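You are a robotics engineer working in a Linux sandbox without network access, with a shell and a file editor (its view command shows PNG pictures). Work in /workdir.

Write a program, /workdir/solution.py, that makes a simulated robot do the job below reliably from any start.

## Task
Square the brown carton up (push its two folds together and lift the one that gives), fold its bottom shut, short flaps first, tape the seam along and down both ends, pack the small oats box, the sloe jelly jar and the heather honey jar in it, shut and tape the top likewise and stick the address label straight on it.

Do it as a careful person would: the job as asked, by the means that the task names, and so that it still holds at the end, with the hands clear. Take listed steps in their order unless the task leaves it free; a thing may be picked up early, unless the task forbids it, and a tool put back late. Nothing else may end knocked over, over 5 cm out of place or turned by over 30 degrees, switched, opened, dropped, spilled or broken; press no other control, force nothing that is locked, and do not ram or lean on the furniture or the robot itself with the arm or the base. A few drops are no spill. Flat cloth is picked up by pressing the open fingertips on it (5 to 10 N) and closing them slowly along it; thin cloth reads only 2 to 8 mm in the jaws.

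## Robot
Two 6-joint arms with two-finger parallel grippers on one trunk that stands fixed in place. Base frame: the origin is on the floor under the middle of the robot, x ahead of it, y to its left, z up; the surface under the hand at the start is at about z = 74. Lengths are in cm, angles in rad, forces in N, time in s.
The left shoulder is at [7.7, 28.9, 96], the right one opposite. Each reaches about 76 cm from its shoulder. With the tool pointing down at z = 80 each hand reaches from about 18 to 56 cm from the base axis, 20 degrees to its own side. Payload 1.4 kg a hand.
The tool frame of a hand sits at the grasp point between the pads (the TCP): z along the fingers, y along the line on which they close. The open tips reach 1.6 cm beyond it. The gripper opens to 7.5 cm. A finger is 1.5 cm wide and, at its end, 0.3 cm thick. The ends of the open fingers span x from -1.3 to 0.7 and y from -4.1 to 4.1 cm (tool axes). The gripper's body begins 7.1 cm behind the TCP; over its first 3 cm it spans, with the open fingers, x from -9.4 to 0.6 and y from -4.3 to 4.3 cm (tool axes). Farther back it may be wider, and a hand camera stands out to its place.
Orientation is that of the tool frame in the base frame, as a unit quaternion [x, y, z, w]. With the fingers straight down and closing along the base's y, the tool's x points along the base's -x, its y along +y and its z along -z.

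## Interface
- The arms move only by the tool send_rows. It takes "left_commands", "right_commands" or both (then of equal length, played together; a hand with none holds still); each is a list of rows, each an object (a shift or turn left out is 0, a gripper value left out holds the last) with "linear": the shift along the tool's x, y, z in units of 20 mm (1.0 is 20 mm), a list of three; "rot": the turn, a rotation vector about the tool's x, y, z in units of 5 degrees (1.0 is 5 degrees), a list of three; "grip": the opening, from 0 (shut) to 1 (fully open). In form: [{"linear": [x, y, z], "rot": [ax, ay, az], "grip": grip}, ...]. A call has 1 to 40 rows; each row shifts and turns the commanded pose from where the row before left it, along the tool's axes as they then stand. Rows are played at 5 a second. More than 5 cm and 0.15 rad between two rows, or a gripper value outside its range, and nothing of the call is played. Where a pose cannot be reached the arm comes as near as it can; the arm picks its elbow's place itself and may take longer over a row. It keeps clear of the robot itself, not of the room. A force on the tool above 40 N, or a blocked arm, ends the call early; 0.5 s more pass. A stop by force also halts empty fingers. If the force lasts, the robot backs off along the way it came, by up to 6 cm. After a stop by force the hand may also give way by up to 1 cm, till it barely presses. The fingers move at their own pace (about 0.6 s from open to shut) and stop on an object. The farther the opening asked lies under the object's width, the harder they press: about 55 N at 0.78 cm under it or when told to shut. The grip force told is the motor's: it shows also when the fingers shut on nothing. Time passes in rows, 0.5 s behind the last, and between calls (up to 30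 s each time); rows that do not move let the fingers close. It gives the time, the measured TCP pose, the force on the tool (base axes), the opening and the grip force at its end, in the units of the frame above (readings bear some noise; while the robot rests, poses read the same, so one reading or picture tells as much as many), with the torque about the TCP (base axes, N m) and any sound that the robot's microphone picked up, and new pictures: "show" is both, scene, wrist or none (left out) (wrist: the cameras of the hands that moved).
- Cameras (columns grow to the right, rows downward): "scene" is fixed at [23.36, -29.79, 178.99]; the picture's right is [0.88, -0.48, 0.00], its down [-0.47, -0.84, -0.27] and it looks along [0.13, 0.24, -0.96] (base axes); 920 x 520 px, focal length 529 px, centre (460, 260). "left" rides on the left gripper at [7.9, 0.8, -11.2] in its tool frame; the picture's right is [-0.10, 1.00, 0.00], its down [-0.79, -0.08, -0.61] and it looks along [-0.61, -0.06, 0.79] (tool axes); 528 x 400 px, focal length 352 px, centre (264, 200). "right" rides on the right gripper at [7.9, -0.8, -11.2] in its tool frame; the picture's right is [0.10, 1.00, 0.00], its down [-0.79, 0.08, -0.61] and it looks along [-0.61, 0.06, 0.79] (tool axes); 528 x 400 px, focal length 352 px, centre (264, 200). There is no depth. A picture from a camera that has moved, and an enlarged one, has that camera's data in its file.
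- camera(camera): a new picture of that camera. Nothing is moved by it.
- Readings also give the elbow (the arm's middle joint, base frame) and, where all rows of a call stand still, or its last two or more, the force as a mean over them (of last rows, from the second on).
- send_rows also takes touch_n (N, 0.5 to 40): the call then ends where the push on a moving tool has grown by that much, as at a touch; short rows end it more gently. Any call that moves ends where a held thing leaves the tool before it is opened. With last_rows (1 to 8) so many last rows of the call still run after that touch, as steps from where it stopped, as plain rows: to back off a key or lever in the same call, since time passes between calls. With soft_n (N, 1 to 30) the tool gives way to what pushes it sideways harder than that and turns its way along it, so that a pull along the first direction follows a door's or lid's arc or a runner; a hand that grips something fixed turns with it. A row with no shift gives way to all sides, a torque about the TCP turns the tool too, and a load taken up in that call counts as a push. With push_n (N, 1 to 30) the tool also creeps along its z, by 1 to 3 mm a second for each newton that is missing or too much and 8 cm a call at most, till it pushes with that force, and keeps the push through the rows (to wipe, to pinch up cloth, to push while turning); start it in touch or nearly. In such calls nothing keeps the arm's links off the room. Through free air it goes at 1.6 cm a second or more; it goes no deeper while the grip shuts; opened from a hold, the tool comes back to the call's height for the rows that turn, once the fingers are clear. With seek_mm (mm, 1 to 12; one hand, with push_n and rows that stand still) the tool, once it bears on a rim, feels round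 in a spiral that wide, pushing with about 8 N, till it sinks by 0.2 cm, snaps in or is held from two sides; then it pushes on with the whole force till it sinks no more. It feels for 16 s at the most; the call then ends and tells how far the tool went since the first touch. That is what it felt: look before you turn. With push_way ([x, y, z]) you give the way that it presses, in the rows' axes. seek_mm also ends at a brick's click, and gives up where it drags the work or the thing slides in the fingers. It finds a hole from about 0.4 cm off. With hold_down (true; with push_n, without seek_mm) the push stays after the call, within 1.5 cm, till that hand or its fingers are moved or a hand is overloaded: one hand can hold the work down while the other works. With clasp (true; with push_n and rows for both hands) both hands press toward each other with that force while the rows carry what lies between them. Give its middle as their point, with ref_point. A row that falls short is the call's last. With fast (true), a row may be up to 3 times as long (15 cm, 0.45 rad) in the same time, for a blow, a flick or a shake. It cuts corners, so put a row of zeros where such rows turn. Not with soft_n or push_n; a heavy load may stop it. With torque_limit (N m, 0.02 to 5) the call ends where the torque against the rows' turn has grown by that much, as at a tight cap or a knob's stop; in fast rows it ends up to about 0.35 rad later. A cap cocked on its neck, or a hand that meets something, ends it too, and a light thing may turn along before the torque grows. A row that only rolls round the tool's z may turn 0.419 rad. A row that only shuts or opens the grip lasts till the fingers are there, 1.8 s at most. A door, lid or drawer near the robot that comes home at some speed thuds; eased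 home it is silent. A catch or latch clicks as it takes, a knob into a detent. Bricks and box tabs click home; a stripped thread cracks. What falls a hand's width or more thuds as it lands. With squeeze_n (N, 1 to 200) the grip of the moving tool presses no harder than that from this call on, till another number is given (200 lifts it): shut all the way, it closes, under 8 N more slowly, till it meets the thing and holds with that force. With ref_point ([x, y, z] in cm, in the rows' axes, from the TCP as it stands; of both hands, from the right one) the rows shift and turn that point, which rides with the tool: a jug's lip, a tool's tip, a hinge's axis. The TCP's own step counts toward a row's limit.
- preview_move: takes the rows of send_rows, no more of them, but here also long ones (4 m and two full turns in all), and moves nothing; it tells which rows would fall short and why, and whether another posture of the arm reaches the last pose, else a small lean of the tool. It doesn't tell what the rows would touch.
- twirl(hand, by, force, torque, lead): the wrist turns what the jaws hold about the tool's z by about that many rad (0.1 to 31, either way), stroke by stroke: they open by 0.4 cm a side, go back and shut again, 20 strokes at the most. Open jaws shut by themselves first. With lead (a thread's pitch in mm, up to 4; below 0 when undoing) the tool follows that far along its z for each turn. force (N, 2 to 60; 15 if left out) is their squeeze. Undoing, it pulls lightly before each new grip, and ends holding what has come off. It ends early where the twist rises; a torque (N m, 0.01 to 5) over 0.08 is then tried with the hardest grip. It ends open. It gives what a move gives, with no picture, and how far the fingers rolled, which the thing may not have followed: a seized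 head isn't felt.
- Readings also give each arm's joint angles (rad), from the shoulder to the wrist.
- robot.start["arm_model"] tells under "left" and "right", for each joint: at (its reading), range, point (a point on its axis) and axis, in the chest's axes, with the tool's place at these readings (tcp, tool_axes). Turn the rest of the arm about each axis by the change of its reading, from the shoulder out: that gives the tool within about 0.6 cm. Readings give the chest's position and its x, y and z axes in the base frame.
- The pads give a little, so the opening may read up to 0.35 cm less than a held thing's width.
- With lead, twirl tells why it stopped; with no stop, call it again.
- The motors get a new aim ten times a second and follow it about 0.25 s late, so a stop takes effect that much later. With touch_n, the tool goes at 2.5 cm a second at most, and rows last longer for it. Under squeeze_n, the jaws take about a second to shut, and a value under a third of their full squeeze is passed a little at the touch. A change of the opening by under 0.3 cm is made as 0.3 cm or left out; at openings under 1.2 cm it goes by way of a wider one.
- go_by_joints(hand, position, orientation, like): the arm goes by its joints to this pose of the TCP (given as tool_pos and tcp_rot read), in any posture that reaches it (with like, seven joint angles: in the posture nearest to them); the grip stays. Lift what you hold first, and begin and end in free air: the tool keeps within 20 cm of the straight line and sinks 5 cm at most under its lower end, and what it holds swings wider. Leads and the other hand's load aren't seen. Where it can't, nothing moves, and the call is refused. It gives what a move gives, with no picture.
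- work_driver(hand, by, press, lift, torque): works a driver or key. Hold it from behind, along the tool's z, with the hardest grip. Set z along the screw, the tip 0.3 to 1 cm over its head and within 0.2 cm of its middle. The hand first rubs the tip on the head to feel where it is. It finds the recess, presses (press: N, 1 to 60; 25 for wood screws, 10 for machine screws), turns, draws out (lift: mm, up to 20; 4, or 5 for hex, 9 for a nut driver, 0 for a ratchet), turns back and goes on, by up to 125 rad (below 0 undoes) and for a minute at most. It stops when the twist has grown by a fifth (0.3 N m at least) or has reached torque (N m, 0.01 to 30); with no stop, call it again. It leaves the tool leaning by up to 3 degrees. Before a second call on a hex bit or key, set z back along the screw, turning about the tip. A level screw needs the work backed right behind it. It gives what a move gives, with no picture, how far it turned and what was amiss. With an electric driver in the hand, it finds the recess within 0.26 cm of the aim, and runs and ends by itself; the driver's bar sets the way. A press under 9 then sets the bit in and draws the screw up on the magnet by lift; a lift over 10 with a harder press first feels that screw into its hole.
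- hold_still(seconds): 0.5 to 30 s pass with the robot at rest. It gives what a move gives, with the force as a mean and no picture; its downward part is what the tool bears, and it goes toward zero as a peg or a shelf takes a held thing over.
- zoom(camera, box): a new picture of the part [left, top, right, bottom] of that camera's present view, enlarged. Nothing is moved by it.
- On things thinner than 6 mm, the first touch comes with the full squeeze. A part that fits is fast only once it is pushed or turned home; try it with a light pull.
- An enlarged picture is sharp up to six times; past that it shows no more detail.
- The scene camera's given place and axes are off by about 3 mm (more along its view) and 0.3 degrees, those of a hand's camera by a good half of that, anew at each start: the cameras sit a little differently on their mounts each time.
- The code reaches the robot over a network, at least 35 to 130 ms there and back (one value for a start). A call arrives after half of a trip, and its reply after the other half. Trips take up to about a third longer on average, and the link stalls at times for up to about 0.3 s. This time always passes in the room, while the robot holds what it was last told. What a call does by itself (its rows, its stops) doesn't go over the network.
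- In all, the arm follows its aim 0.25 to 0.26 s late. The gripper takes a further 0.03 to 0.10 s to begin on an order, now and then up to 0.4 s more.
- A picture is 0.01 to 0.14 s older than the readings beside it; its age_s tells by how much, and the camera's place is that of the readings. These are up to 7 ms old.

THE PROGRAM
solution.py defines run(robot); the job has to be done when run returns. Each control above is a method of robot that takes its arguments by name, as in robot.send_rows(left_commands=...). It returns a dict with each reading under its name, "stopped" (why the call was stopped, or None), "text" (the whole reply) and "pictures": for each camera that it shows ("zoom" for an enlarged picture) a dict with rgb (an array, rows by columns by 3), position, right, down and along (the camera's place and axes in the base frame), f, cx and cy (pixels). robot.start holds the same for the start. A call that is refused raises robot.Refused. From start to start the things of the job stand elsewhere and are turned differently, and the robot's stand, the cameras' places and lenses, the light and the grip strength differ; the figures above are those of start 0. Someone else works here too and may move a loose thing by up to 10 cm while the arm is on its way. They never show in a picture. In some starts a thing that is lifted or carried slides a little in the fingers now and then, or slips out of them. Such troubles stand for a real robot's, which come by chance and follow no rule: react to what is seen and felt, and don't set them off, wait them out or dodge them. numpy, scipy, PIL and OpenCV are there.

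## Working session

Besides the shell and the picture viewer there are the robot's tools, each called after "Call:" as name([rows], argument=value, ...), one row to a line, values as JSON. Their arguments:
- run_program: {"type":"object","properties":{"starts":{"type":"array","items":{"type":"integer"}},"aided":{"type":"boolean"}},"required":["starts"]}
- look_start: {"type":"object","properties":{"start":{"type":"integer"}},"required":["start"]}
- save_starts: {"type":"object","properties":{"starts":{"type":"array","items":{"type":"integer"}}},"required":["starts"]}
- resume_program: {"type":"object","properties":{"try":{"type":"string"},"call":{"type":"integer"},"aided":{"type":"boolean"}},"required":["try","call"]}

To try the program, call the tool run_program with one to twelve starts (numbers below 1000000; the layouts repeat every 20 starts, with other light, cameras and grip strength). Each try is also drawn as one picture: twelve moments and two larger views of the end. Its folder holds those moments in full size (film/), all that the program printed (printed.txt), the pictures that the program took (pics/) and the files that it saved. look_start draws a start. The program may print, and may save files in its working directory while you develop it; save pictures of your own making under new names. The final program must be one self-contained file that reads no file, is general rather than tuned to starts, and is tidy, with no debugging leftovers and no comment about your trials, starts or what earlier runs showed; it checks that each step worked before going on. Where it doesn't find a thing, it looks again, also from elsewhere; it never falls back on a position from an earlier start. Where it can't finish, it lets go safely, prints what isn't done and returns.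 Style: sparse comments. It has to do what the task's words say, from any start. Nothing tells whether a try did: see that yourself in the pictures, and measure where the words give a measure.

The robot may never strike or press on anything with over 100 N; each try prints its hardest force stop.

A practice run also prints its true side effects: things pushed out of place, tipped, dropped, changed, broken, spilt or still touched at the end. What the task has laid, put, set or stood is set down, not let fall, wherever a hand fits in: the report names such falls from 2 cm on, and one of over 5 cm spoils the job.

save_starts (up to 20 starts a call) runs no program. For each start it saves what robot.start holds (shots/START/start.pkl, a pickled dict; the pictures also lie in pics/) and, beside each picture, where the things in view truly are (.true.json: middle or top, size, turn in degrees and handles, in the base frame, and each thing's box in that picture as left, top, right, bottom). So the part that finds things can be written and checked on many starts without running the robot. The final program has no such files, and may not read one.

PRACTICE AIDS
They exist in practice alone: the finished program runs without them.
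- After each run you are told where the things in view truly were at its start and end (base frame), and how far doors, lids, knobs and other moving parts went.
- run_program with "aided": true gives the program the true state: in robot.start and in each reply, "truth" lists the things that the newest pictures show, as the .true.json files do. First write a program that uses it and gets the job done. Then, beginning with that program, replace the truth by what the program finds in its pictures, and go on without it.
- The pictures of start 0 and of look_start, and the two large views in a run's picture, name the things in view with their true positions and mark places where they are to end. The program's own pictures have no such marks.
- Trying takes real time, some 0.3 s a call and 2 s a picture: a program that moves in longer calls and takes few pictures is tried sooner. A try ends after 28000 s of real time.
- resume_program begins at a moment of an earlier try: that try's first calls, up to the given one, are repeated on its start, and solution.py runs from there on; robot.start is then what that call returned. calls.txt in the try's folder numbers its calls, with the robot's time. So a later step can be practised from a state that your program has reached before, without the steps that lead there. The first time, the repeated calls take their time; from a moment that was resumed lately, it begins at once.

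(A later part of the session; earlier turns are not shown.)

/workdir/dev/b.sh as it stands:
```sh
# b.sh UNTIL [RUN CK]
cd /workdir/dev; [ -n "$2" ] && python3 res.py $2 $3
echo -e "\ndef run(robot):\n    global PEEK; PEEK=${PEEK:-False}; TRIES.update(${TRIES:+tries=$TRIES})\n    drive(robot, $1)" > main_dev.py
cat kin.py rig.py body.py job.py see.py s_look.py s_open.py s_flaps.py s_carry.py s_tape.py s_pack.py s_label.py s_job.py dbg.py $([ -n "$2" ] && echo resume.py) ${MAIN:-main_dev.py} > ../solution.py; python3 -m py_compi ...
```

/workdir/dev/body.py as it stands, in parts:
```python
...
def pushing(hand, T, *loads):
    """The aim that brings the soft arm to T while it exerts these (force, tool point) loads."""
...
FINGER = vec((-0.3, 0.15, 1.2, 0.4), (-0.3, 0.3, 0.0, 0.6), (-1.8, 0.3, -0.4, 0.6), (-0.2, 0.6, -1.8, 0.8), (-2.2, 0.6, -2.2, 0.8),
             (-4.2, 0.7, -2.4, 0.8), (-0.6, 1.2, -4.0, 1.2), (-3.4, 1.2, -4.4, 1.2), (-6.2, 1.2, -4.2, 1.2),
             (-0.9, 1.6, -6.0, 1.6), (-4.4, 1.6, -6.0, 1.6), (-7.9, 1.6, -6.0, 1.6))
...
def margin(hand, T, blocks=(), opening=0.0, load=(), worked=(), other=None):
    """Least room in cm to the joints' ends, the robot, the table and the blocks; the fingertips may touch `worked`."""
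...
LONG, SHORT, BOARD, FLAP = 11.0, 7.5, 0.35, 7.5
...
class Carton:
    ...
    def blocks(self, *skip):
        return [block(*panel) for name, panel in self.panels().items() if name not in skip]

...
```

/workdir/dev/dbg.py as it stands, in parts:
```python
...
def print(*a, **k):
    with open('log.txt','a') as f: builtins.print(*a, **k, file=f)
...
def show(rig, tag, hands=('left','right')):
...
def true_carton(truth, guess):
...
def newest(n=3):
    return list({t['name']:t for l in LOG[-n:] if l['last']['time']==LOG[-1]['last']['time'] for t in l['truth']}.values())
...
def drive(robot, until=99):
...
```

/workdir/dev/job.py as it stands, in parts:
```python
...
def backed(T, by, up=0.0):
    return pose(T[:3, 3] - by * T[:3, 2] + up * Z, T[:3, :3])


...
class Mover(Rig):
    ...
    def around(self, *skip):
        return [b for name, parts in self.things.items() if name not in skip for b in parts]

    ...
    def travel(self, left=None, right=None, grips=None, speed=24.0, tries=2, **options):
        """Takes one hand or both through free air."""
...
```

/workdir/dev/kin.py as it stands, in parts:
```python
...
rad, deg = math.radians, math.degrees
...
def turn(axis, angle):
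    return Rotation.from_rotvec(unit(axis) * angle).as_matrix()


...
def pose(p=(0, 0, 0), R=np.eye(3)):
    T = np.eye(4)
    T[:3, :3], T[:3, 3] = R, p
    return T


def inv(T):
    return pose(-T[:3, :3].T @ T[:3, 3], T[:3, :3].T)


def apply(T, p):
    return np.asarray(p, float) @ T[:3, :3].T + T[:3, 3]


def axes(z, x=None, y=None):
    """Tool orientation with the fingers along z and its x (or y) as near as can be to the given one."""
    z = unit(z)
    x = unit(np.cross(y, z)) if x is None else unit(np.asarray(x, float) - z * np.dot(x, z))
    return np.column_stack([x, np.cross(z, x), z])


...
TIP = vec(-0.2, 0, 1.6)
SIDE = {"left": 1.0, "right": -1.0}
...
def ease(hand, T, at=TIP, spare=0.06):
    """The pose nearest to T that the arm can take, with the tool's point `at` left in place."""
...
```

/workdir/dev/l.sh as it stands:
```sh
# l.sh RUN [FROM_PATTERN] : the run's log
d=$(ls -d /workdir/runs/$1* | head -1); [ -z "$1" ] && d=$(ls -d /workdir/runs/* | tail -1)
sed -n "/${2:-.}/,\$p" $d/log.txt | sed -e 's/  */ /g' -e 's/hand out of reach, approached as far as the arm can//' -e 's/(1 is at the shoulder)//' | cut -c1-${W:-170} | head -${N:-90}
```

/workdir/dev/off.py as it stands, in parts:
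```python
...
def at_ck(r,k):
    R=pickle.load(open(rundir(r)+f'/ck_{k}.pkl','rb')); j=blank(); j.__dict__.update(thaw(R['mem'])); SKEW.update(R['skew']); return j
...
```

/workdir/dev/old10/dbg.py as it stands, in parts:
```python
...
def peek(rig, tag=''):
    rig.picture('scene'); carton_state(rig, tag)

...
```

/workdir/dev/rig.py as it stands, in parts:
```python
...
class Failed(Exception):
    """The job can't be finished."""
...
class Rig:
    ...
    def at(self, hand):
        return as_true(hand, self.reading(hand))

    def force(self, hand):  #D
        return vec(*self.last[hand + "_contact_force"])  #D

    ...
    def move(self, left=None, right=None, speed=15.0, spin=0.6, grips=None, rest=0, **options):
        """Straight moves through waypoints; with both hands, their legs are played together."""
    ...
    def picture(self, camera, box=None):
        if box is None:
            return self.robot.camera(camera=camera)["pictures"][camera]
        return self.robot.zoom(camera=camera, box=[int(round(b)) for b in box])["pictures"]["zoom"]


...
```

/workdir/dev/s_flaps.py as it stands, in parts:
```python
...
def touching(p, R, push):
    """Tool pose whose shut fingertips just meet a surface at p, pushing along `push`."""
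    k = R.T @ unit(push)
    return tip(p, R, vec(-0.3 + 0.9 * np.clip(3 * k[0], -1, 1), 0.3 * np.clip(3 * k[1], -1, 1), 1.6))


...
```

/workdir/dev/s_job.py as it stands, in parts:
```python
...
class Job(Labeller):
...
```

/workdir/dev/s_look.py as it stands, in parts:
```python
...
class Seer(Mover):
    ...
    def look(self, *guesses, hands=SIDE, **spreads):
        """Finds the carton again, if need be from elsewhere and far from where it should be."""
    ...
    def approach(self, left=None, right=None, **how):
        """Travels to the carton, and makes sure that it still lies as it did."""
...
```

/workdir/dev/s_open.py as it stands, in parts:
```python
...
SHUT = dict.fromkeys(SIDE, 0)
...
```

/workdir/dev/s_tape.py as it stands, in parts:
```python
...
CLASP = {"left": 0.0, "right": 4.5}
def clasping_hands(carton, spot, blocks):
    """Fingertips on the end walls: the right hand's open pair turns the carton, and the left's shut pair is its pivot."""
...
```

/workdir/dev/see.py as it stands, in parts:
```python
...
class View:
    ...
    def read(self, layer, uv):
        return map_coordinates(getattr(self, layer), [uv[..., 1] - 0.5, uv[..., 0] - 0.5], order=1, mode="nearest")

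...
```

```bash
cd /workdir/dev; cat s_look.py | sed -n '60,263p'
```

```text
            uv = np.nan_to_num(project(view.pic, p))
            score += (view.clear(uv, (p - view.eye) @ view.pic["along"]) * (view.read("brown", uv) - 0.6)).mean(1)
        found.append((score.max(), guess.but(pose(places[score.argmax()], turn(Z, k) @ guess.T[:3, :3]))))
    return [carton for _, carton in sorted(found, key=lambda f: -f[0])[:count]]


class Seer(Mover):
    def __init__(self, robot):
        super().__init__(robot)
        self.grey, self.places, self.rim, self.maybe, self.slack = {}, {}, [], [], 0.03
        self.scene = robot.start["pictures"]["scene"]

    def view(self, camera, box=None, pic=None):
        pic = pic or self.picture(camera, box)
        if camera not in self.grey:
            self.grey[camera] = table_colour([pic, self.robot.start["pictures"][camera]])
        grown = lambda cloud, by: cloud + vec(0, 0, 0, by)
        hiding = np.vstack([grown(self.cloud(h)[:2 * len(FINGER)], 0.35) if h == camera else grown(self.cloud(h), 1.3) for h in SIDE])
        if camera in SIDE:
            pic = carried(pic, self.at(camera) @ inv(self.reading(camera)))
        view = View(pic, self.grey[camera], hiding)
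        view.hide([BODY])
        view.hide(self.rim, 0, 99)
        view.hand = camera if camera in SIDE else None
        if view.hand:
            view.tool, view.q = self.at(camera), solve(camera, self.at(camera))[0]
            view.cover[300:] = 0
        return view

    def views_of(self, target, span, hands=SIDE):
        """An enlarged scene picture round the target, and one of each hand that has it before its camera."""
        views, size = [], vec(*self.scene["rgb"].shape[1::-1])
        middle = project(self.scene, target)
        half = size / size[1] * min(size[1], self.scene["f"] * span / ((target - self.scene["position"]) @ self.scene["along"])) / 2
        if (np.abs(middle - size / 2) < size / 2 + 10).all():
            middle = np.clip(middle, half, size - half)
            views.append(self.view("scene", [*(middle - half), *(middle + half)]))
        for hand in hands:
            eye, camera = mount(hand)
            x, y, z = camera.T @ (apply(inv(self.at(hand)), target) - eye)
            if 8 < z < 60 and abs(x) < 0.75 * z + span / 8 and abs(y + 0.15 * z) < 0.42 * z + span / 8:
                views.append(self.view(hand))
        return views

    def vantage(self, hand, target, distances, price, other, slopes=(85, 70, 55, 42)):
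        blocks = self.around() + (self.carton.blocks() if self.carton else [])
        variants = [(price(T, q), T) for T, q in vantages(hand, target, distances, slopes)]
        for _, T in sorted(variants, key=lambda v: v[0]):
            if margin(hand, T, blocks, self.width(hand), self.load[hand], other=other + vec(0, 0, 0, 3)) > 3:
                return T
        return self.at(hand)

    def watch(self, targets, distances, shown, hands=SIDE):
        """Takes the hands to where each sees its target and hides little of the `shown` points from the scene camera."""
        at = {h: self.at(h) for h in SIDE}
        for h in hands:
            here = solve(h, at[h])[0]
            price = lambda T, q: 4 * hidden(self.scene["position"], shown, balls(h, T)) + 0.25 * np.linalg.norm(q - here) - SIDE[h] * (T[1, 3] - targets[h][1]) / 60
            at[h] = self.vantage(h, targets[h], distances, price, self.cloud(OTHER[h], at[OTHER[h]]))
        self.travel(**{h: at[h] for h in hands})

    def park(self, *hands, facing=None):
        """Takes idle hands out of the way, to where they watch the carton, if need be from a given side."""
        carton, at = self.carton, {h: self.at(h) for h in SIDE}
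        shown, work = carton.cloud()[::3, :3], np.array([[*carton.o[:2], TABLE + 20, 17]])
        for h in hands or SIDE:
            here = solve(h, at[h])[0]
            price = lambda T, q: (5 * hidden(self.scene["position"], shown, balls(h, T)) + 0.2 * np.linalg.norm(q - here) + 0.4 * abs(q[4] - 1.57)
                                  + max(0, 26 - SIDE[h] * (T[1, 3] - carton.o[1])) / 8 + max(0, 6 - between(balls(h, T), work)) / 2
                                  + (0 if facing is None else 8 * max(0, 0.7 - unit(apply(T, mount(h)[0]) - carton.o) @ facing)))
            at[h] = self.vantage(h, carton.o, (36, 44, 52), price, self.cloud(OTHER[h], at[OTHER[h]]), (62, 48, 35, 24))
        self.travel(**{h: at[h] for h in hands or SIDE})

    def glance(self, *guesses, loose=2.0, **spreads):
        """The likeliest of these guesses at the carton, as seen from where the hands are; None if that is unclear."""
        guesses = guesses or [self.carton]
        self.views = self.views_of(guesses[0].o, 50)
        spreads = {"shear": self.slack, **spreads}
        found = [track(self.views, guess, loose, **spreads) for guess in guesses] if self.views else [(None, 0, 9)]
        carton, share, doubt = max(found, key=lambda f: f[1])
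        self.report(carton, [f[1] for f in found], doubt)  #D
        return carton if share > 0.4 and doubt < 0.3 else None

    def look(self, *guesses, hands=SIDE, **spreads):
        """Finds the carton again, if need be from elsewhere and far from where it should be."""
        guesses = guesses or self.maybe or [self.carton]
        if guesses is self.maybe:
            spreads["loose"] = 3.0
        found = self.glance(*guesses, **spreads)
        self.carton = found or guesses[0]
        if not found and hands:
            self.park(*hands)
            found = self.glance(*guesses, **spreads)
        if not found:
            views = [self.view(camera) for camera in ("scene", *SIDE)]
            starts = [start for guess in guesses for start in hunt(views, guess)]
            carton, share, doubt = max((track(views, start, **{**spreads, "loose": 3.0}) for start in starts), key=lambda f: f[1])
            print('   wide search', share, doubt)  #D
            found = self.glance(carton, **spreads) or (carton if share > 0.35 else None)
        if not found:
            raise Amiss("the carton is not where or as it should be")
        self.carton, self.maybe = found, []
        return found

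    def approach(self, left=None, right=None, **how):
        """Travels to the carton, and makes sure that it still lies as it did."""
        self.travel(left, right, **how)
        before = self.carton
        seen = self.glance(loose=1.0, bend=0.05)
        if not seen and self.views and track(self.views, before, 0.3)[1] < 0.2:
            raise Amiss("the carton has been moved")
        if seen:
            self.carton = before.but(seen.T, seen.angle)
            if np.abs(self.carton.cloud() - before.cloud()).max() > 2.2:
                raise Amiss("the carton has been moved")

    def find(self, name, hand, near=None):
        """Looks for a thing where it was, and then everywhere. The hand's own camera has the last word."""
        layer, parts = LOOKS[name][:2]
        near = self.places[name] if near is None else near
        target = vec(*near[:2], TABLE + 4)
        for k in range(4):
            if k:
                self.watch({hand: target}, (20 + 8 * k,), target[None], [hand])
            views = self.views_of(target, 40, [hand]) if k < 2 else [self.view(camera) for camera in ("scene", *SIDE)]
            for view in views:
                view.hide([part for other, x in self.places.items() if other != name for part in lay(x, LOOKS[other][3])], 0)
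                view.hide([part for part in self.carton.panels().values() if part[0][2, 3] > TABLE + 3], 0)
            x = spot(views, name, [(c - 14, c + 14) for c in near[:2]] if k < 2 else EVERYWHERE) if views else None
            if x is not None:
                for own in [v for v in views if v.hand == hand and k == 0 and name != "label"]:
                    finer, doubt, share = fit([own], lambda x: lay(x, parts), x, (1, 1, 0.1), layer, (1.2, 0.7, 0.4))
                    x = finer if share > 0.4 else x
                self.report_thing(name, x, k)  #D
                return self.note(name, x)
        raise Failed(f"the {name} was not found again")

    def note(self, name, x):
        self.places[name] = x
        self.things[name] = [block(frame, size, 2.4 if LOOKS[name][3] is JAR else 0) for frame, size in lay(x, LOOKS[name][3])]

    def calibrate(self, views, flat):
        """Looks at the flat carton from many postures, to learn how far the arms lie off their readings."""
        target, used = apply(on_table(flat), 7.5 * X), {h: [] for h in SIDE}
        for _ in range(5):
            at = {h: self.at(h) for h in SIDE}
            for h in SIDE:
                price = lambda T, q: 0.3 * np.linalg.norm(q - HOME) - min((np.linalg.norm((q - p) * (1.5, 1.5, 1.5, 1, 1, 0.6)) for p in used[h]), default=0)
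                at[h] = self.vantage(h, target, (28, 36, 44), price, self.cloud(OTHER[h], at[OTHER[h]]))
                used[h].append(solve(h, at[h])[0])
            self.travel(**at)
            views += [self.view(h) for h in SIDE]
        self.watch({h: target for h in SIDE}, (40, 48), np.array([frame[:3, 3] for frame, _ in lying(flat, flat[2], 0).panels().values()]))
        views += self.views_of(target, 55)
        skew = lambda x, h: skewed(h, x[3:12] if h == "left" else x[12:])
        warp = lambda x, v: v.tool @ inv(chain(v.hand, v.q, skew(x, v.hand))[0]) if v.hand else np.eye(4)
        x, doubt, share = fit(views, lambda x: lay(x, LOOKS["flat"][1]), np.r_[flat, np.zeros(18)], np.r_[1, 1, 0.1, SKEW_SPREAD, SKEW_SPREAD],
                              "brown", (6, 4, 3, 2, 1.2, 0.7, 0.4), warp=warp)
        print('   calibrated', share, np.degrees(x[3:9]).round(1), x[9:12], np.degrees(x[12:18]).round(1), x[18:])  #D
        for view in views:
            view.pic = carried(view.pic, inv(warp(x, view)))
            view.eye = view.pic["position"]
        aims = {h: as_read(h, self.aim[h]) for h in SIDE}
        SKEW.update({h: skew(x, h) for h in SIDE})
        self.aim = {h: as_true(h, aims[h]) for h in SIDE}
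        return x[:3]

    def survey(self):
        self.things["unseen"] = UNSEEN
        table = vec(*itertools.product(range(25, 70, 8), range(-65, 30, 8), [TABLE]))
        rounds = [{"left": vec(x, left, TABLE), "right": vec(x, right, TABLE)} for x, left, right in ((42, 15, -60), (58, 5, -35), (30, 20, -55), (55, 25, -65))]
        views, flat = [], None
        for targets in rounds:
            self.watch(targets, (40, 48), table)
            views += [self.view(camera) for camera in ("scene", *SIDE)]
            flat = spot([v for v in views if not v.hand], "flat")
            if flat is not None:
                break
        else:
            raise Failed("the flat carton was not found")
        flat = self.calibrate(views, flat)
        self.carton, fresh = lying(flat, flat[2], rad(2)), views
        for targets in rounds[1:] + [None]:
            for view in fresh:
                view.hide(lay(flat, LOOKS["flat"][1]) + [part for name, x in self.places.items() for part in lay(x, LOOKS[name][3])], 0.3)
            for name in ("leaflet", "label", "gun", *GOODS):
                x = None if name in self.places else spot(views, name, ((45, 90), (-70, 30)) if name == "leaflet" else EVERYWHERE)
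                if x is not None:
                    self.note(name, x)
                    for view in views:
                        view.hide(lay(x, LOOKS[name][3]), 0.3)
            missing = [name for name in ("leaflet", "label", "gun", *GOODS) if name not in self.places]
            if not missing or not targets:
                break
            self.watch(targets, (32, 40), table)
            fresh = [self.view(camera) for camera in ("scene", *SIDE)]
            views = views + fresh
        if set(missing) - {"leaflet"}:
            raise Failed("not found: " + ", ".join(missing))
        self.things["unseen"] = UNSEEN[1:] if missing else []
        near, left = table_edge(views, 0, np.arange(44, 11, -0.5)), table_edge(views, 1, np.arange(22, 60, 0.5))
        self.edge = near - 1.5 if near else 16.0
        self.rim = [(pose((self.edge + 0.7, y, TABLE - 2)), vec(3, 10, 4)) for y in range(-65, 40, 10)] if near else []
        self.end = left or max(self.places[name][1] for name in GOODS) + 3
```

```bash
cd /workdir/dev; cat > m_t1.py <<'E'

def run(robot):
    def tumble(self, spot):
        ways, states = clasping_hands(self.carton, spot, self.around())
        off = lambda h, k, up=0: ease(h, pose(up * Z - 2.5 * SIDE[h] * states[k].a) @ ways[h][k])
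        hold = lambda h, k, up, lift, F: pushing(h, ease(h, backed(ways[h][k], 0, up)), F * SIDE[h] * states[k].a + lift * Z)
        self.approach(**{h: off(h, 0, 2) for h in SIDE}, grips=CLASP)
        self.move(**{h: [off(h, 0), ways[h][0]] for h in SIDE}, speed=7)
        show(self,'free')
        for F in (10,18):
            self.move(**{h: [hold(h, 0, 0, 0, F)] for h in SIDE}, speed=7); show(self,f'F{F}')
            self.move(**{h: [hold(h, 0, 3, 0.7, F)] for h in SIDE}, speed=7); show(self,'up'); self.peek()
            self.move(**{h: [hold(h, 0, 0, 0, F)] for h in SIDE}, speed=7)
        for k in range(1,7):
            self.move(**{h: [hold(h, k, 1.3, 0.7, 18)] for h in SIDE}, speed=7, spin=0.4); show(self,f'k{k}'); self.peek()
        raise Failed('x')
    Job.tumble=tumble
    drive(robot, 10)
E
TRIES=1 MAIN=m_t1.py ./b.sh 10 117_start59 9
```

```text
117_start59 call 357
built
```

Call:
resume_program(try="117_start59", call=357, aided=true)

```text
start 59: the program ran to its end; ended at 573 s after 82 calls; force stops 1, the hardest at 40 N; side effects: parcel right is still touched; parcel left is still touched; parcel left bottom is still touched; picture: runs/121_start59/film.png
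truly, at the start (base frame, cm): small oats box middle [54.9, -5.8, 75.8], turned -6.0 degrees; brown carton inside top [48.7, -24.1, 81.8], turned -88.0 degrees; sloe jelly jar middle [33.0, 0.1, 77.1], turned -14.0 degrees; heather honey jar middle [39.1, 9.5, 77.1], turned -95.0 degrees; address label middle [57.8, 8.0, 81.5], turned -90.0 degrees; brown carton left bottom flap middle [44.5, -20.8, 74.8], turned to 0.0 degrees (shut 90.0, open 0.0); brown carton front bottom flap middle [44.2, -24.3, 74.2], turned to 0.0 degrees (shut 90.0, open 0.0); brown carton left wall middle [53.0, -20.4, 74.8], turned to 2.0 degrees (shut 90.0, open 0.0); brown carton back bottom flap middle [44.8, -39.3, 75.1], turned to 0.0 degrees (shut 90.0, open 0.0); brown carton left top flap middle [61.5, -20.1, 74.8], turned to 0.0 degrees (shut 90.0, open 0.0); brown carton back wall middle [53.7, -38.9, 75.1], turned to 178.0 degrees (shut 90.0, open 0.0); brown carton front top flap middle [62.0, -23.6, 74.2], turned to 0.0 degrees (shut 90.0, open 0.0)
truly, at the end (base frame, cm): brown carton middle [50.1, -11.0, 89.7], turned 98.0 degrees; small oats box middle [46.2, 17.2, 75.8], turned -18.0 degrees; brown carton inside top [43.0, -13.9, 94.1], turned 98.0 degrees; sloe jelly jar middle [34.6, 27.0, 77.1], turned 25.0 degrees; heather honey jar middle [36.9, 17.0, 77.1], turned -70.0 degrees; address label middle [57.8, 8.0, 81.5], turned -90.0 degrees; brown carton right wall middle [41.2, -1.9, 94.6], turned to 88.9 degrees (shut 90.0, open 0.0); brown carton left bottom flap middle [43.9, -20.5, 91.2], turned to 91.5 degrees (shut 90.0, open 0.0); brown carton left wall middle [43.9, -22.1, 85.5], turned to 88.9 degrees (shut 90.0, open 0.0); brown carton right bottom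 flap middle [42.0, -7.2, 97.3], turned to 90.6 degrees (shut 90.0, open 0.0); brown carton right top flap middle [40.3, 1.5, 86.9], turned to 0.5 degrees (shut 90.0, open 0.0); brown carton front bottom flap middle [46.9, -13.6, 94.4], turned to 90.4 degrees (shut 90.0, open 0.0); brown carton back bottom flap middle [39.2, -14.5, 94.9], turned to 90.3 degrees (shut 90.0, open 0.0); brown carton back wall middle [34.9, -13.1, 90.4], turned to 91.1 degrees (shut 90.0, open 0.0); brown carton back top flap middle [33.9, -9.5, 82.3], turned to -1.3 degrees (shut 90.0, open 0.0); label feeder middle [60.4, 8.0, 77.7], turned -90.0 degrees
truly, parts that move: brown carton left bottom flap turns from 90 (shut) to 0 (open) degrees: 0 at the start, 0 to 98.9 on the way, 91.5 at the end; brown carton front bottom flap turns from 90 (shut) to 0 (open) degrees: 0 at the start, 0 to 90.4 on the way, 90.4 at the end; brown carton left wall turns from 90 (shut) to 0 (open) degrees: 2 at the start, 2 to 89 on the way, 88.9 at the end; brown carton back bottom flap turns from 90 (shut) to 0 (open) degrees: 0 at the start, 0 to 90.4 on the way, 90.3 at the end; brown carton left top flap turns from 90 (shut) to 0 (open) degrees: 0 at the start, -1 to 2.3 on the way, 2.3 at the end; brown carton back wall turns from 90 (shut) to 0 (open) degrees: 178 at the start, 91 to 178 on the way, 91.1 at the end; brown carton front top flap turns from 90 (shut) to 0 (open) degrees: 0 at the start, 0 to 0 on the way, 0 at the end; brown carton right bottom flap turns from 90 (shut) to 0 (open) degrees: 90.8 at the start, 90.3 to 90.8 on the way, 90.6 at the end
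FAILED 9 lay it on its side x
```

```bash
cd /workdir/dev; W=220 ./l.sh 121
```

```text
-- ck 9 call 357 real 0
== lay_over () t511
 look#3 slr [0.8] d0.09 o[ 38.1 -13.3 86.6] yaw-80 th89 err[-0.2 -0.1] 1 th-1 flaps 90 90 91 91 / 90 90 90 90
 clasp left 3.0 0.4
 clasp right 3.0 1.2
 look#5 sl [0.75] d0.14 o[ 38.1 -13.3 86.6] yaw-80 th89 err[-0.2 -0.1] 0 th-1 flaps 90 90 91 91 / 90 90 90 90
 [519.3] free | l [34.7 -0.5 87. ] e[-0.3 0.3 -0. ] r0.5 F[-2 2 2] w0.00 | r [ 39.7 -26.4 87.3] e[ 0. -0.3 0.5] r1.6 F[0 0 2] w4.48
 [520.5] F10 | l [34.9 -0.9 87.4] e[-0.5 1.6 -2. ] r5.3 F[-3 8 1] w0.00 | r [ 39.2 -25.9 87. ] e[ 2. -1.9 0. ] r7.5 F[ 4 -8 0] w4.46
 [521.8] up | l [35. -0.9 90. ] e[-0.3 1.7 -2.7] r6.1 F[-2 9 0] w0.00 | r [ 39.3 -25.9 89.9] e[ 2. -1.8 -0.2] r7.8 F[ 3 -9 -2] w4.48
 peek#8 o[ 37.7 -13.6 86.8] yaw-78 u[ 0.01 -0.02] th89 90 90 91 91 l[-11.5 0.3 2.4] r[11.3 0.2 3.3]
 [524.7] F18 | l [35.3 -1.3 88.3] e[-0.2 2.6 -3.1] r8.9 F[-2 16 1] w0.00 | r [ 39.6 -26. 88.6] e[ 3.4 -3.3 1.7] r10.7 F[ 2 -14 13] w4.61
 [526.0] up | l [35.2 -1.5 91.6] e[-0.1 2.4 -3.1] r6.7 F[-3 14 0] w0.00 | r [ 39.6 -25.8 89.4] e[ 3.3 -3. -0.6] r12.0 F[ 3 -14 -5] w4.48
 peek#11 o[ 37.7 -13.9 87.9] yaw-77 u[ 0.03 -0.14] th89 90 90 91 91 l[-11.4 0.7 1.6] r[10.9 0.5 2.9]
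 [529.3] k1 | l [35.9 -1.5 91.8] e[-0.4 2.1 -2.4] r5.4 F[-3 13 0] w0.00 | r [ 40.5 -25.8 89.7] e[ 3.3 -3.7 -1.6] r14.4 F[ 5 -13 -3] w4.52
 peek#14 o[ 38.2 -13.9 88.2] yaw-78 u[ 0.03 -0.16] th89 90 90 91 91 l[-11.4 0.6 1.3] r[10.8 0.9 2.9]
 [531.2] k2 | l [37. -1.4 93.5] e[-0.1 1.9 -1. ] r3.1 F[-6 17 4] w0.00 | r [ 41.3 -25.3 90.2] e[ 2.7 -3.9 -2.1] r14.2 F[ 4 -18 -4] w4.54
 peek#17 o[ 38.4 -13.6 88.6] yaw-79 u[ 0.04 -0.22] th89 90 90 91 91 l[-11.4 1.2 1.9] r[10.6 1.7 3.3]
 [533.1] k3 | l [38.1 -0.9 93.7] e[ 0.2 2.1 -0.1] r1.7 F[-5 16 3] w0.00 | r [ 42.1 -25. 90.9] e[ 2.4 -4.1 -1.5] r14.5 F[ -2 -14 0] w4.54
 peek#20 o[ 39.4 -13.1 88.9] yaw-81 u[ 0.08 -0.2 ] th89 90 90 91 91 l[-11.4 0.8 2. ] r[10.7 1.5 3.5]
 [535.2] k4 | l [38.8 -0.3 92. ] e[ 0.2 2.5 -0.2] r2.3 F[-6 20 4] w0.00 | r [ 43.4 -24.8 91.2] e[ 2.7 -4.4 -0.4] r14.4 F[ 0 -19 3] w4.52
 peek#23 o[ 40.2 -12.9 88.9] yaw-80 u[ 0.11 -0.18] th89 90 90 91 91 l[-11.4 0.9 0.5] r[10.8 1.4 3.5]
 ! stop 537.0 stopped in row 4 (right hand): the force on the tool passed its limit at 40 N (the readings are from after the []
 AMISS stopped in row 4 (right hand): the force on the tool passed its limit at 40 N (the readings are from
== lay_over () t545
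 look#26 slr [0.69] d0.09 o[ 40.6 -12.8 86.6] yaw-79 th89 err[-0.2 -0.2] 0 th-1 flaps 90 90 90 91 / 90 90 90 90
 clasp left 3.0 0.4
 clasp right 3.0 1.2
 look#28 sl [0.82] d0.14 o[ 40.6 -12.8 86.6] yaw-79 th89 err[-0.1 -0.1] 0 th-1 flaps 90 90 90 91 / 90 90 90 90
 [552.3] free | l [37.7 -0.3 87.9] e[0.1 0. 0.8] r1.6 F[-2 3 1] w0.00 | r [ 42. -25.7 87.3] e[-0.1 0.1 0.5] r0.7 F[ 0 -2 -1] w4.48
 [553.5] F10 | l [37.7 -0.5 87.9] e[-0.1 1.7 -1.4] r4.5 F[-3 11 2] w0.00 | r [ 41.8 -25.4 87.4] e[ 2.1 -2. 0.5] r8.4 F[ 1 -12 2] w4.48
 [554.8] up | l [37.8 -0.6 90.7] e[ 0.1 1.7 -1.9] r4.6 F[-2 10 -1] w0.00 | r [ 41.9 -25.4 90.1] e[ 2.1 -2. 0.1] r8.8 F[ 3 -10 -3] w4.48
 peek#31 o[ 40.4 -13.1 87.3] yaw-78 u[ 0.02 -0.07] th89 90 90 90 91 l[-11.5 0.6 2.1] r[11.2 0.1 3.5]
 [557.6] F18 | l [38. -0.9 89.1] e[ 0.3 2.7 -2. ] r6.6 F[-2 17 2] w0.00 | r [ 42.2 -25.5 88.4] e[ 4.2 -3.6 1.5] r14.4 F[ 3 -19 10] w4.61
 [559.0] up | l [38. -1.1 92.8] e[ 0.4 2.5 -1.5] r4.9 F[-2 15 2] w0.00 | r [ 41.7 -25.3 89.4] e[ 3.6 -3.4 -0.6] r14.7 F[ 4 -18 -7] w4.52
 peek#34 o[ 40.6 -13.2 88.9] yaw-77 u[ 0.1 -0.18] th89 90 90 90 91 l[-11.4 0.4 1.2] r[10.8 -0.4 2.6]
 [562.3] k1 | l [38.3 -1.8 94.4] e[0.2 1.6 0.4] r0.9 F[-4 17 4] w0.00 | r [ 42.5 -25.2 89.2] e[ 3.4 -3.8 -1.9] r15.1 F[ 4 -16 -7] w4.57
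 peek#37 o[ 41.1 -13.5 89.4] yaw-76 u[ 0.09 -0.31] th89 90 90 90 91 l[-11.4 0.4 1. ] r[10.5 -0.3 2.9]
 [564.4] k2 | l [39.1 -1.7 95.8] e[0.5 1.4 1.5] r2.8 F[-4 16 5] w0.00 | r [ 42.8 -24.8 89.8] e[ 2.7 -3.8 -2.5] r14.4 F[ 2 -14 -7] w4.66
 peek#40 o[ 41.3 -13.1 90.2] yaw-78 u[ 0.14 -0.37] th89 90 90 90 91 l[-11.3 0.4 0.8] r[10.4 -0. 3.1]
 [566.4] k3 | l [39.6 -1.7 96.6] e[0.6 1.2 2.9] r5.1 F[-4 14 6] w0.00 | r [ 43.8 -24.5 90.4] e[ 2.9 -4. -2. ] r15.8 F[ 3 -15 -3] w4.64
 peek#43 o[ 41.5 -13. 90.9] yaw-78 u[ 0.23 -0.38] th89 90 90 90 91 l[-11.2 0.5 0.8] r[10.4 0.2 3.3]
 [568.3] k4 | l [40.9 -1.4 96.8] e[1.6 1.3 4.6] r7.9 F[-2 15 9] w0.00 | r [ 45.3 -24.3 90.8] e[ 3.7 -4.2 -0.7] r20.2 F[ 4 -17 0] w4.68
 peek#46 o[ 42.7 -12.8 91.3] yaw-79 u[ 0.31 -0.35] th89 90 90 90 91 l[-11.2 0.5 0.7] r[10.5 0.2 3.2]
 [570.3] k5 | l [41.7 -1.1 96.2] e[2.3 1.5 6.4] r12.0 F[-3 19 12] w0.00 | r [ 46.2 -24.3 90.4] e[ 4. -4.5 0.8] r20.8 F[ 0 -18 6] w4.63
 peek#49 o[ 43.5 -12.5 90.8] yaw-79 u[ 0.27 -0.37] th89 90 90 90 91 l[-11.1 0.4 0.5] r[10.7 0.2 3.4]
 [572.2] k6 | l [41.2 -0.6 95. ] e[1.8 2. 8.3] r15.9 F[-5 25 17] w0.00 | r [ 46.6 -24.3 89.7] e[ 3.9 -4.7 2.9] r17.0 F[ 1 -23 11] w4.54
 peek#52 o[ 42.5 -12. 90. ] yaw-82 u[ 0.1 -0.4] th89 90 90 91 92 l[-11. 0.3 0.3] r[11.1 2.3 3.6]
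FAILED x
```

```bash
cd /workdir/dev; cat > o1.py <<'E'
exec(open('off.py').read())
j=at_ck('117_start59',9); c=j.carton
for hand in SIDE:
  inward=SIDE[hand]*c.a
  for slope in (0,10,20,30,45):
    row=[]
    for roll in range(0,360,45):
        R=axes(math.cos(rad(slope))*inward-math.sin(rad(slope))*Z, x=np.cross(inward,-Z))@turn(Z,rad(roll))
        T=touching(c.o-2*c.u-(LONG+BOARD)*inward,R,inward)
        row.append(f"{roll}:{margin(hand,T,j.around(),worked=c.blocks()):.1f}")
    print(hand,slope,' '.join(row))
print(FINGER[:3])
E
python3 o1.py; sed -n 80,130p kin.py
```

```text
left 0 0:-15.7 45:-16.5 90:-29.6 135:-11.7 180:-7.6 225:-6.3 270:-7.7 315:-11.7
left 10 0:-2.7 45:-11.6 90:-28.8 135:-4.5 180:3.9 225:3.7 270:1.1 315:0.8
left 20 0:3.7 45:-16.5 90:-23.1 135:1.7 180:3.9 225:3.1 270:0.9 315:2.0
left 30 0:3.3 45:-20.2 90:-18.8 135:3.7 180:3.6 225:2.5 270:2.1 315:2.4
left 45 0:2.3 45:-23.3 90:-15.3 135:4.0 180:2.9 225:1.1 270:0.5 315:0.9
right 0 0:-24.2 45:-21.8 90:-17.2 135:-13.8 180:-13.4 225:-15.9 270:-30.9 315:-22.8
right 10 0:-13.6 45:-11.8 90:-8.3 135:-5.8 180:-6.1 225:-15.6 270:-25.0 315:-12.9
right 20 0:-4.4 45:-3.3 90:-0.6 135:1.2 180:0.8 225:-23.5 270:-16.6 315:-3.8
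right 30 0:2.7 45:3.3 90:5.2 135:4.8 180:-4.9 225:-30.3 270:-9.4 315:2.4
right 45 0:2.6 45:3.9 90:4.6 135:4.0 180:-12.6 225:-26.4 270:-1.1 315:0.9
[[-0.3   0.15  1.2   0.4 ]
 [-0.3   0.3   0.    0.6 ]
 [-1.8   0.3  -0.4   0.6 ]]
    out = vec(math.cos(q[0]), -s * math.sin(q[0]), 0)
    side = np.cross(Z, out)
    lean = lambda a: math.sin(a) * out + math.cos(a) * Z
    shoulder = vec(6, 30 * s, 96) + skew[6:] + 2 * out
    elbow = shoulder + UPPER * lean(q[1])
    wrist = elbow + FORE * lean(q[1] + q[2] - BEND)
    d = lean(q[1] + q[2] + q[3])
    joint = wrist + LINK * d
    x0 = np.cross(side, d)
    z = math.sin(q[4]) * d - s * math.cos(q[4]) * side
    x = math.cos(q[5]) * x0 - s * math.sin(q[5]) * np.cross(z, x0)
    return pose(joint + HAND * z + OFFSET * x, np.column_stack([x, np.cross(z, x), z])), (shoulder, elbow, wrist, joint - 4.8 * x0)


def solve(hand, T, skew=None):
    """Joint readings for a tool pose and the least room to any limit (below 0: out of reach)."""
    s, skew = SIDE[hand], SKEW[hand] if skew is None else skew
    x, z = T[:3, 0], T[:3, 2]
    joint = T[:3, 3] - OFFSET * x - HAND * z - vec(6, 30 * s, 96) - skew[6:]
    a = math.atan2(joint[1], joint[0])
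    out = vec(math.cos(a), math.sin(a), 0)
    side = vec(-out[1], out[0], 0)
    pitch = wrap(math.atan2(z @ out, z[2]) - 2.4) + 2.4
    d = math.sin(pitch) * out + math.cos(pitch) * Z
    r, h = joint @ out - 2 - LINK * math.sin(pitch), joint[2] - LINK * math.cos(pitch)
    reach = math.hypot(r, h)
    inner = math.acos(max(-1, min(1, (reach ** 2 - UPPER ** 2 - FORE ** 2) / (2 * UPPER * FORE))))
    q1 = wrap(math.atan2(r, h) - 1) + 1 - math.atan2(FORE * math.sin(inner), UPPER + FORE * math.cos(inner))
    x0 = np.cross(side, d)
    q = vec(-s * a, q1, inner + BEND, pitch - q1 - inner - BEND, math.atan2(z @ d, -s * (z @ side)),
            math.atan2(-s * (x @ np.cross(z, x0)), x @ x0)) - skew[:6]
    room = min((q - LOW).min(), (HIGH - q).min(), (UPPER + FORE - 0.5 - reach) / 10)
    return q, room


def as_read(hand, T):
    return chain(hand, solve(hand, T)[0], AS_READ)[0]


def as_true(hand, T):
    return chain(hand, solve(hand, T, AS_READ)[0])[0]


def ease(hand, T, at=TIP, spare=0.06):
    """The pose nearest to T that the arm can take, with the tool's point `at` left in place."""
    q, room = solve(hand, T)
    if room >= spare:
        return T
    low, high = LOW + spare, HIGH - spare
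    low[2] = 0.62
```

```bash
cd /workdir/dev; cat > m_t1.py <<'E'

def run(robot):
    def tumble(self, spot):
        def st(tag):
            self.picture('scene'); t=true_carton(newest(1),self.carton); B=inv(t.T)
            print(f"   {tag} z{t.o[2]:.1f} u{t.u[:2].round(2)}",*[f"{h[0]}{apply(B@self.at(h),TIP).round(1)} F{self.force(h).round().astype(int)}" for h in SIDE])
        for V in (((20,0),(30,0)),((30,180),(30,135)),((30,270),(30,90)),((45,0),(45,0))):
            c=self.carton; W={}
            for h,(slope,roll) in zip(SIDE,V):
                inward=SIDE[h]*c.a
                R=axes(math.cos(rad(slope))*inward-math.sin(rad(slope))*Z, x=np.cross(inward,-Z))@turn(Z,rad(roll))
                W[h]=touching(c.o-1.2*c.u-(LONG+BOARD)*inward,R,inward)
            print(V)
            off = lambda h, up=0: ease(h, pose(up * Z - 2.5 * SIDE[h] * c.a) @ W[h])
            hold = lambda h, up, F: pushing(h, ease(h, backed(W[h], 0, up)), F * SIDE[h] * c.a)
            self.travel(**{h: off(h, 2) for h in SIDE}, grips=SHUT)
            for F in (6,12):
                self.move(**{h: [off(h), W[h], hold(h,0,F)] for h in SIDE}, speed=7); st(f'F{F}')
                self.move(**{h: hold(h,3,F) for h in SIDE}, speed=7); st('  up')
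                self.move(**{h: [hold(h,0,F),W[h],off(h)] for h in SIDE}, speed=7)
            self.move(**{h: off(h,3) for h in SIDE}, speed=7)
            self.look(bend=0.02)
        raise Failed('x')
    Job.tumble=tumble
    drive(robot, 10)
E
TRIES=1 MAIN=m_t1.py ./b.sh 10 117_start59 9
```

```text
117_start59 call 357
built
```

Call:
resume_program(try="117_start59", call=357, aided=true)

```text
start 59: the program ran to its end; ended at 587 s after 63 calls; force stops 0; side effects: none; picture: runs/122_start59/film.png
truly, at the start (base frame, cm): small oats box middle [54.9, -5.8, 75.8], turned -6.0 degrees; brown carton inside top [48.7, -24.1, 81.8], turned -88.0 degrees; sloe jelly jar middle [33.0, 0.1, 77.1], turned -14.0 degrees; heather honey jar middle [39.1, 9.5, 77.1], turned -95.0 degrees; address label middle [57.8, 8.0, 81.5], turned -90.0 degrees; brown carton left bottom flap middle [44.5, -20.8, 74.8], turned to 0.0 degrees (shut 90.0, open 0.0); brown carton front bottom flap middle [44.2, -24.3, 74.2], turned to 0.0 degrees (shut 90.0, open 0.0); brown carton left wall middle [53.0, -20.4, 74.8], turned to 2.0 degrees (shut 90.0, open 0.0); brown carton back bottom flap middle [44.8, -39.3, 75.1], turned to 0.0 degrees (shut 90.0, open 0.0); brown carton left top flap middle [61.5, -20.1, 74.8], turned to 0.0 degrees (shut 90.0, open 0.0); brown carton back wall middle [53.7, -38.9, 75.1], turned to 178.0 degrees (shut 90.0, open 0.0); brown carton front top flap middle [62.0, -23.6, 74.2], turned to 0.0 degrees (shut 90.0, open 0.0)
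truly, at the end (base frame, cm): brown carton middle [46.1, -12.7, 86.6], turned 104.0 degrees; small oats box middle [46.2, 17.2, 75.8], turned -18.0 degrees; brown carton inside top [38.6, -14.6, 91.1], turned 104.0 degrees; sloe jelly jar middle [34.6, 27.0, 77.1], turned 25.0 degrees; heather honey jar middle [36.9, 17.0, 77.1], turned -70.0 degrees; address label middle [57.8, 8.0, 81.5], turned -90.0 degrees; brown carton left wall middle [41.3, -25.3, 86.6], turned to 88.9 degrees (shut 90.0, open 0.0); brown carton right wall middle [35.9, -3.6, 86.6], turned to 88.9 degrees (shut 90.0, open 0.0); brown carton left bottom flap middle [40.5, -21.6, 91.3], turned to 90.9 degrees (shut 90.0, open 0.0); brown carton right bottom flap middle [36.7, -7.3, 91.3], turned to 90.0 degrees (shut 90.0, open 0.0); brown carton left top flap middle [41.3, -25.4, 78.2], turned to -0.9 degrees (shut 90.0, open 0.0); brown carton right top flap middle [35.9, -3.7, 78.2], turned to 0.5 degrees (shut 90.0, open 0.0); brown carton back bottom flap middle [34.8, -15.3, 91.7], turned to 90.3 degrees (shut 90.0, open 0.0); brown carton front bottom flap middle [42.4, -13.7, 91.7], turned to 90.3 degrees (shut 90.0, open 0.0); brown carton back wall middle [31.1, -16.2, 86.6], turned to 91.1 degrees (shut 90.0, open 0.0); brown carton back top flap middle [31.2, -16.2, 77.8], turned to 1.1 degrees (shut 90.0, open 0.0)
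truly, parts that move: brown carton left bottom flap turns from 90 (shut) to 0 (open) degrees: 0 at the start, 0 to 91.4 on the way, 90.9 at the end; brown carton front bottom flap turns from 90 (shut) to 0 (open) degrees: 0 at the start, 0 to 90.4 on the way, 90.3 at the end; brown carton left wall turns from 90 (shut) to 0 (open) degrees: 2 at the start, 2 to 89 on the way, 88.9 at the end; brown carton back bottom flap turns from 90 (shut) to 0 (open) degrees: 0 at the start, 0 to 90.4 on the way, 90.3 at the end; brown carton left top flap turns from 90 (shut) to 0 (open) degrees: 0 at the start, -1 to 0 on the way, -0.9 at the end; brown carton back wall turns from 90 (shut) to 0 (open) degrees: 178 at the start, 91 to 178 on the way, 91.1 at the end; brown carton front top flap turns from 90 (shut) to 0 (open) degrees: 0 at the start, 0 to 0.5 on the way, 0.5 at the end; brown carton right bottom flap turns from 90 (shut) to 0 (open) degrees: 90.8 at the start, 90 to 90.8 on the way, 90 at the end
FAILED 9 lay it on its side x
```

```bash
cd /workdir/dev; W=220 ./l.sh 122 | grep -v look#
```

```text
-- ck 9 call 357 real 0
== lay_over () t511
((20, 0), (30, 0))
 F6 z86.6 u[ 0. -0.] l[-11.5 -0.3 -0.9] F[-1 6 -1] r[10.9 -0.2 -0.8] F[-1 -4 1]
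 up z86.6 u[ 0. -0.] l[-11.5 -0.3 1.7] F[-1 5 -2] r[10.9 -0.4 1.4] F[ 5 -6 -2]
 F12 z86.6 u[0. 0.] l[-11.5 -0.2 -0.7] F[-2 11 2] r[10.7 -0.1 -0.9] F[ 1 -10 1]
 up z86.6 u[ 0. -0.] l[-11.4 -0.3 1.8] F[-2 9 -2] r[10.8 -0. 1.2] F[ 7 -12 -1]
((30, 180), (30, 135))
 F6 z86.6 u[ 0. -0.] l[-11.6 -0.3 -1.1] F[-2 6 0] r[11.2 -1. -1.9] F[ 2 -5 -1]
 up z86.6 u[0. 0.] l[-11.6 -0.2 1.2] F[-1 4 -2] r[11.2 -1. 0.7] F[ 1 -5 -2]
 F12 z86.6 u[ 0. -0.] l[-11.5 -0. -0.9] F[-2 11 1] r[11. -0.8 -1.8] F[ 0 -10 0]
 up z86.6 u[-0. -0.] l[-11.5 -0.2 1.3] F[-2 10 -2] r[11.1 -0.9 0.8] F[ 1 -10 -2]
((30, 270), (30, 90))
 F6 z86.6 u[0. 0.] l[-11.7 -0. -1.3] F[-3 6 1] r[11.3 -0.5 -1.9] F[-1 -3 0]
 up z86.6 u[0. 0.] l[-11.6 -0.1 0.8] F[-1 5 -2] r[11.3 -0.5 0.8] F[ 5 -8 -1]
 F12 z86.6 u[ 0. -0.] l[-11.5 -0.2 -1.2] F[-2 11 0] r[11.2 -0.4 -1.9] F[ 1 -8 0]
 up z86.6 u[-0. -0.] l[-11.5 0.1 1.1] F[-3 9 -2] r[11.2 -0.2 0.4] F[ 5 -11 -1]
((45, 0), (45, 0))
 F6 z86.6 u[ 0. -0.] l[-11.3 -0.1 -0.8] F[-1 4 1] r[10.9 -0.5 -1.5] F[ 2 -5 -1]
 up z88.8 u[-0.01 0.03] l[-11.3 -0. -0.7] F[-1 4 -3] r[10.9 -0.5 -1.5] F[-1 -4 -2]
 F12 z86.6 u[ 0. -0.] l[-11.3 -0.2 -0.6] F[-4 11 0] r[10.7 -1.2 -1.4] F[ 5 -10 0]
 up z88.9 u[0. 0.03] l[-11.2 -0.2 -0.6] F[ 0 8 -2] r[10.7 -1.1 -1.4] F[ 2 -11 -2]
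FAILED x
```

```bash
cd /workdir/dev; python3 - <<'E'
s=open('m_t1.py').read()
s=s.replace("(((20,0),(30,0)),((30,180),(30,135)),((30,270),(30,90)),((45,0),(45,0)))","(((45,0),(45,0)),((30,0),(45,0)),((45,0),(30,0)),((38,0),(38,0)),((45,180),(45,45)),((45,135),(45,90)),((45,270),(60,90)),((60,0),(60,0)))").replace("for F in (6,12)","for F in (8,)")
s=s.replace('''F{self.force(h).round().astype(int)}''','')
open('m_t1.py','w').write(s)
E
TRIES=1 MAIN=m_t1.py ./b.sh 10 117_start43 9
```

```text
117_start43 call 351
built
```

Call:
resume_program(try="117_start43", call=351, aided=true)

```text
start 43: the program ran to its end; ended at 608 s after 82 calls; force stops 0; side effects: none; picture: runs/123_start43/film.png
truly, at the start (base frame, cm): brown carton middle [41.6, -11.0, 74.2], turned -82.0 degrees; small oats box middle [35.7, 31.1, 75.8], turned 81.0 degrees; brown carton inside top [37.1, -11.6, 81.8], turned -82.0 degrees; sloe jelly jar middle [40.1, 8.2, 77.1], turned -162.0 degrees; heather honey jar middle [53.6, 11.1, 77.1], turned -24.0 degrees; address label middle [46.5, 25.1, 81.5], turned -107.0 degrees; brown carton left bottom flap middle [32.7, -8.7, 74.8], turned to 0.0 degrees (shut 90.0, open 0.0); brown carton front bottom flap middle [32.8, -12.3, 74.2], turned to 0.0 degrees (shut 90.0, open 0.0); brown carton left wall middle [41.1, -7.5, 74.8], turned to 2.0 degrees (shut 90.0, open 0.0); brown carton back bottom flap middle [34.9, -27.1, 75.1], turned to 0.0 degrees (shut 90.0, open 0.0); label feeder middle [49.0, 24.3, 77.7], turned -107.0 degrees; brown carton back wall middle [43.7, -25.8, 75.1], turned to 178.0 degrees (shut 90.0, open 0.0); brown carton left top flap middle [49.5, -6.3, 74.8], turned to 0.0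 degrees (shut 90.0, open 0.0); brown carton front top flap middle [50.4, -9.7, 74.2], turned to 0.0 degrees (shut 90.0, open 0.0); brown carton back top flap middle [52.5, -24.6, 75.1], turned to 0.0 degrees (shut 90.0, open 0.0)
truly, at the end (base frame, cm): brown carton middle [46.2, -11.7, 86.6], turned 115.0 degrees; small oats box middle [33.4, 27.6, 75.8], turned 100.0 degrees; brown carton inside top [39.2, -14.9, 91.1], turned 115.0 degrees; sloe jelly jar middle [40.9, 37.6, 77.1], turned -112.0 degrees; heather honey jar middle [31.0, 15.1, 77.1], turned 91.0 degrees; address label middle [46.5, 25.1, 81.5], turned -107.0 degrees; brown carton left wall middle [43.8, -24.8, 86.6], turned to 87.4 degrees (shut 90.0, open 0.0); brown carton right wall middle [34.4, -4.5, 86.6], turned to 87.4 degrees (shut 90.0, open 0.0); brown carton left bottom flap middle [42.3, -21.2, 91.3], turned to 89.9 degrees (shut 90.0, open 0.0); brown carton right bottom flap middle [35.9, -8.0, 91.3], turned to 89.9 degrees (shut 90.0, open 0.0); brown carton left top flap middle [43.8, -24.8, 78.2], turned to -1.2 degrees (shut 90.0, open 0.0); brown carton right top flap middle [34.4, -4.5, 78.2], turned to 0.5 degrees (shut 90.0, open 0.0); brown carton front bottom flap middle [42.7, -13.3, 91.7], turned to 90.2 degrees (shut 90.0, open 0.0); brown carton back bottom flap middle [35.5, -15.9, 91.7], turned to 90.2 degrees (shut 90.0, open 0.0); brown carton back wall middle [32.0, -17.6, 86.6], turned to 92.6 degrees (shut 90.0, open 0.0); brown carton back top flap middle [32.1, -17.5, 77.8], turned to 1.2 degrees (shut 90.0, open 0.0)
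truly, parts that move: brown carton left bottom flap turns from 90 (shut) to 0 (open) degrees: 0 at the start, -0.6 to 165.1 on the way, 89.9 at the end; brown carton front bottom flap turns from 90 (shut) to 0 (open) degrees: 0 at the start, -2.1 to 90.3 on the way, 90.2 at the end; brown carton left wall turns from 90 (shut) to 0 (open) degrees: 2 at the start, 2 to 135 on the way, 87.4 at the end; brown carton back bottom flap turns from 90 (shut) to 0 (open) degrees: 0 at the start, -8.8 to 90.3 on the way, 90.2 at the end; brown carton back wall turns from 90 (shut) to 0 (open) degrees: 178 at the start, 45 to 178 on the way, 92.6 at the end; brown carton left top flap turns from 90 (shut) to 0 (open) degrees: 0 at the start, -1.3 to 3.1 on the way, -1.2 at the end; brown carton front top flap turns from 90 (shut) to 0 (open) degrees: 0 at the start, -0.9 to 5 on the way, 0.9 at the end; brown carton back top flap turns from 90 (shut) to 0 (open) degrees: 0 at the start, -0.3 to 5 on the way, 1.2 at the end
FAILED 9 lay it on its side x
```

```bash
cd /workdir/dev; W=220 ./l.sh 123 | grep -v look#
```

```text
-- ck 9 call 351 real 0
== lay_over () t517
((45, 0), (45, 0))
 F8 z86.6 u[0. 0.] l[-11. 0.4 -0.6] r[11.3 -0.4 -1.9] 
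 up z88.9 u[-0.01 0.03] l[-11.1 0.4 -0.5] r[11.3 -0.4 -1.9] 
((30, 0), (45, 0))
 F8 z86.6 u[-0. 0.] l[-11. 0.7 -0.5] r[11.3 -0.5 -1.6] 
 up z88.6 u[-0.11 0.02] l[-11. 0.7 0.1] r[11.3 -0.5 -1.6] 
((45, 0), (30, 0))
 F8 z86.6 u[-0. -0.] l[-11. 0.1 -0.5] r[11.3 -0.1 -1.7] 
 up z88.6 u[0.15 0.07] l[-11. 0.1 -0.4] r[11.4 -0.1 -1.6] 
((38, 0), (38, 0))
 F8 z86.6 u[-0. -0.] l[-11. 0.5 -0.6] r[11.3 -0.1 -1.4] 
 up z88.6 u[-0.01 0.01] l[-11. 0.4 -0.2] r[11.3 -0.1 -1.4] 
((45, 180), (45, 45))
 F8 z86.6 u[ 0. -0.] l[-11.1 0. -0.7] r[11.7 0.3 -1.5] 
 up z88.4 u[0.13 0.04] l[-11.1 0. -0.5] r[11.8 0.4 -1.3] 
((45, 135), (45, 90))
 F8 z86.6 u[0. 0.] l[-11.4 0.6 -1.1] r[11.9 -0.5 -2.1] 
 up z86.6 u[ 0. -0.] l[-11.4 1.2 1.3] r[11.9 -0.1 0.5] 
((45, 270), (60, 90))
 F8 z86.6 u[ 0. -0.] l[-11.2 0.2 -1.1] r[11.9 -0.4 -1.9] 
 up z86.6 u[0. 0.] l[-11.3 0.2 0.9] r[11.9 -0.7 0.8] 
((60, 0), (60, 0))
 F8 z86.6 u[-0. 0.01] l[-11.1 -0. -0.7] r[11.2 -0.5 -1.9] 
 up z88.8 u[-0.01 0.03] l[-11.1 -0. -0.7] r[11.2 -0.6 -1.9] 
FAILED x
```

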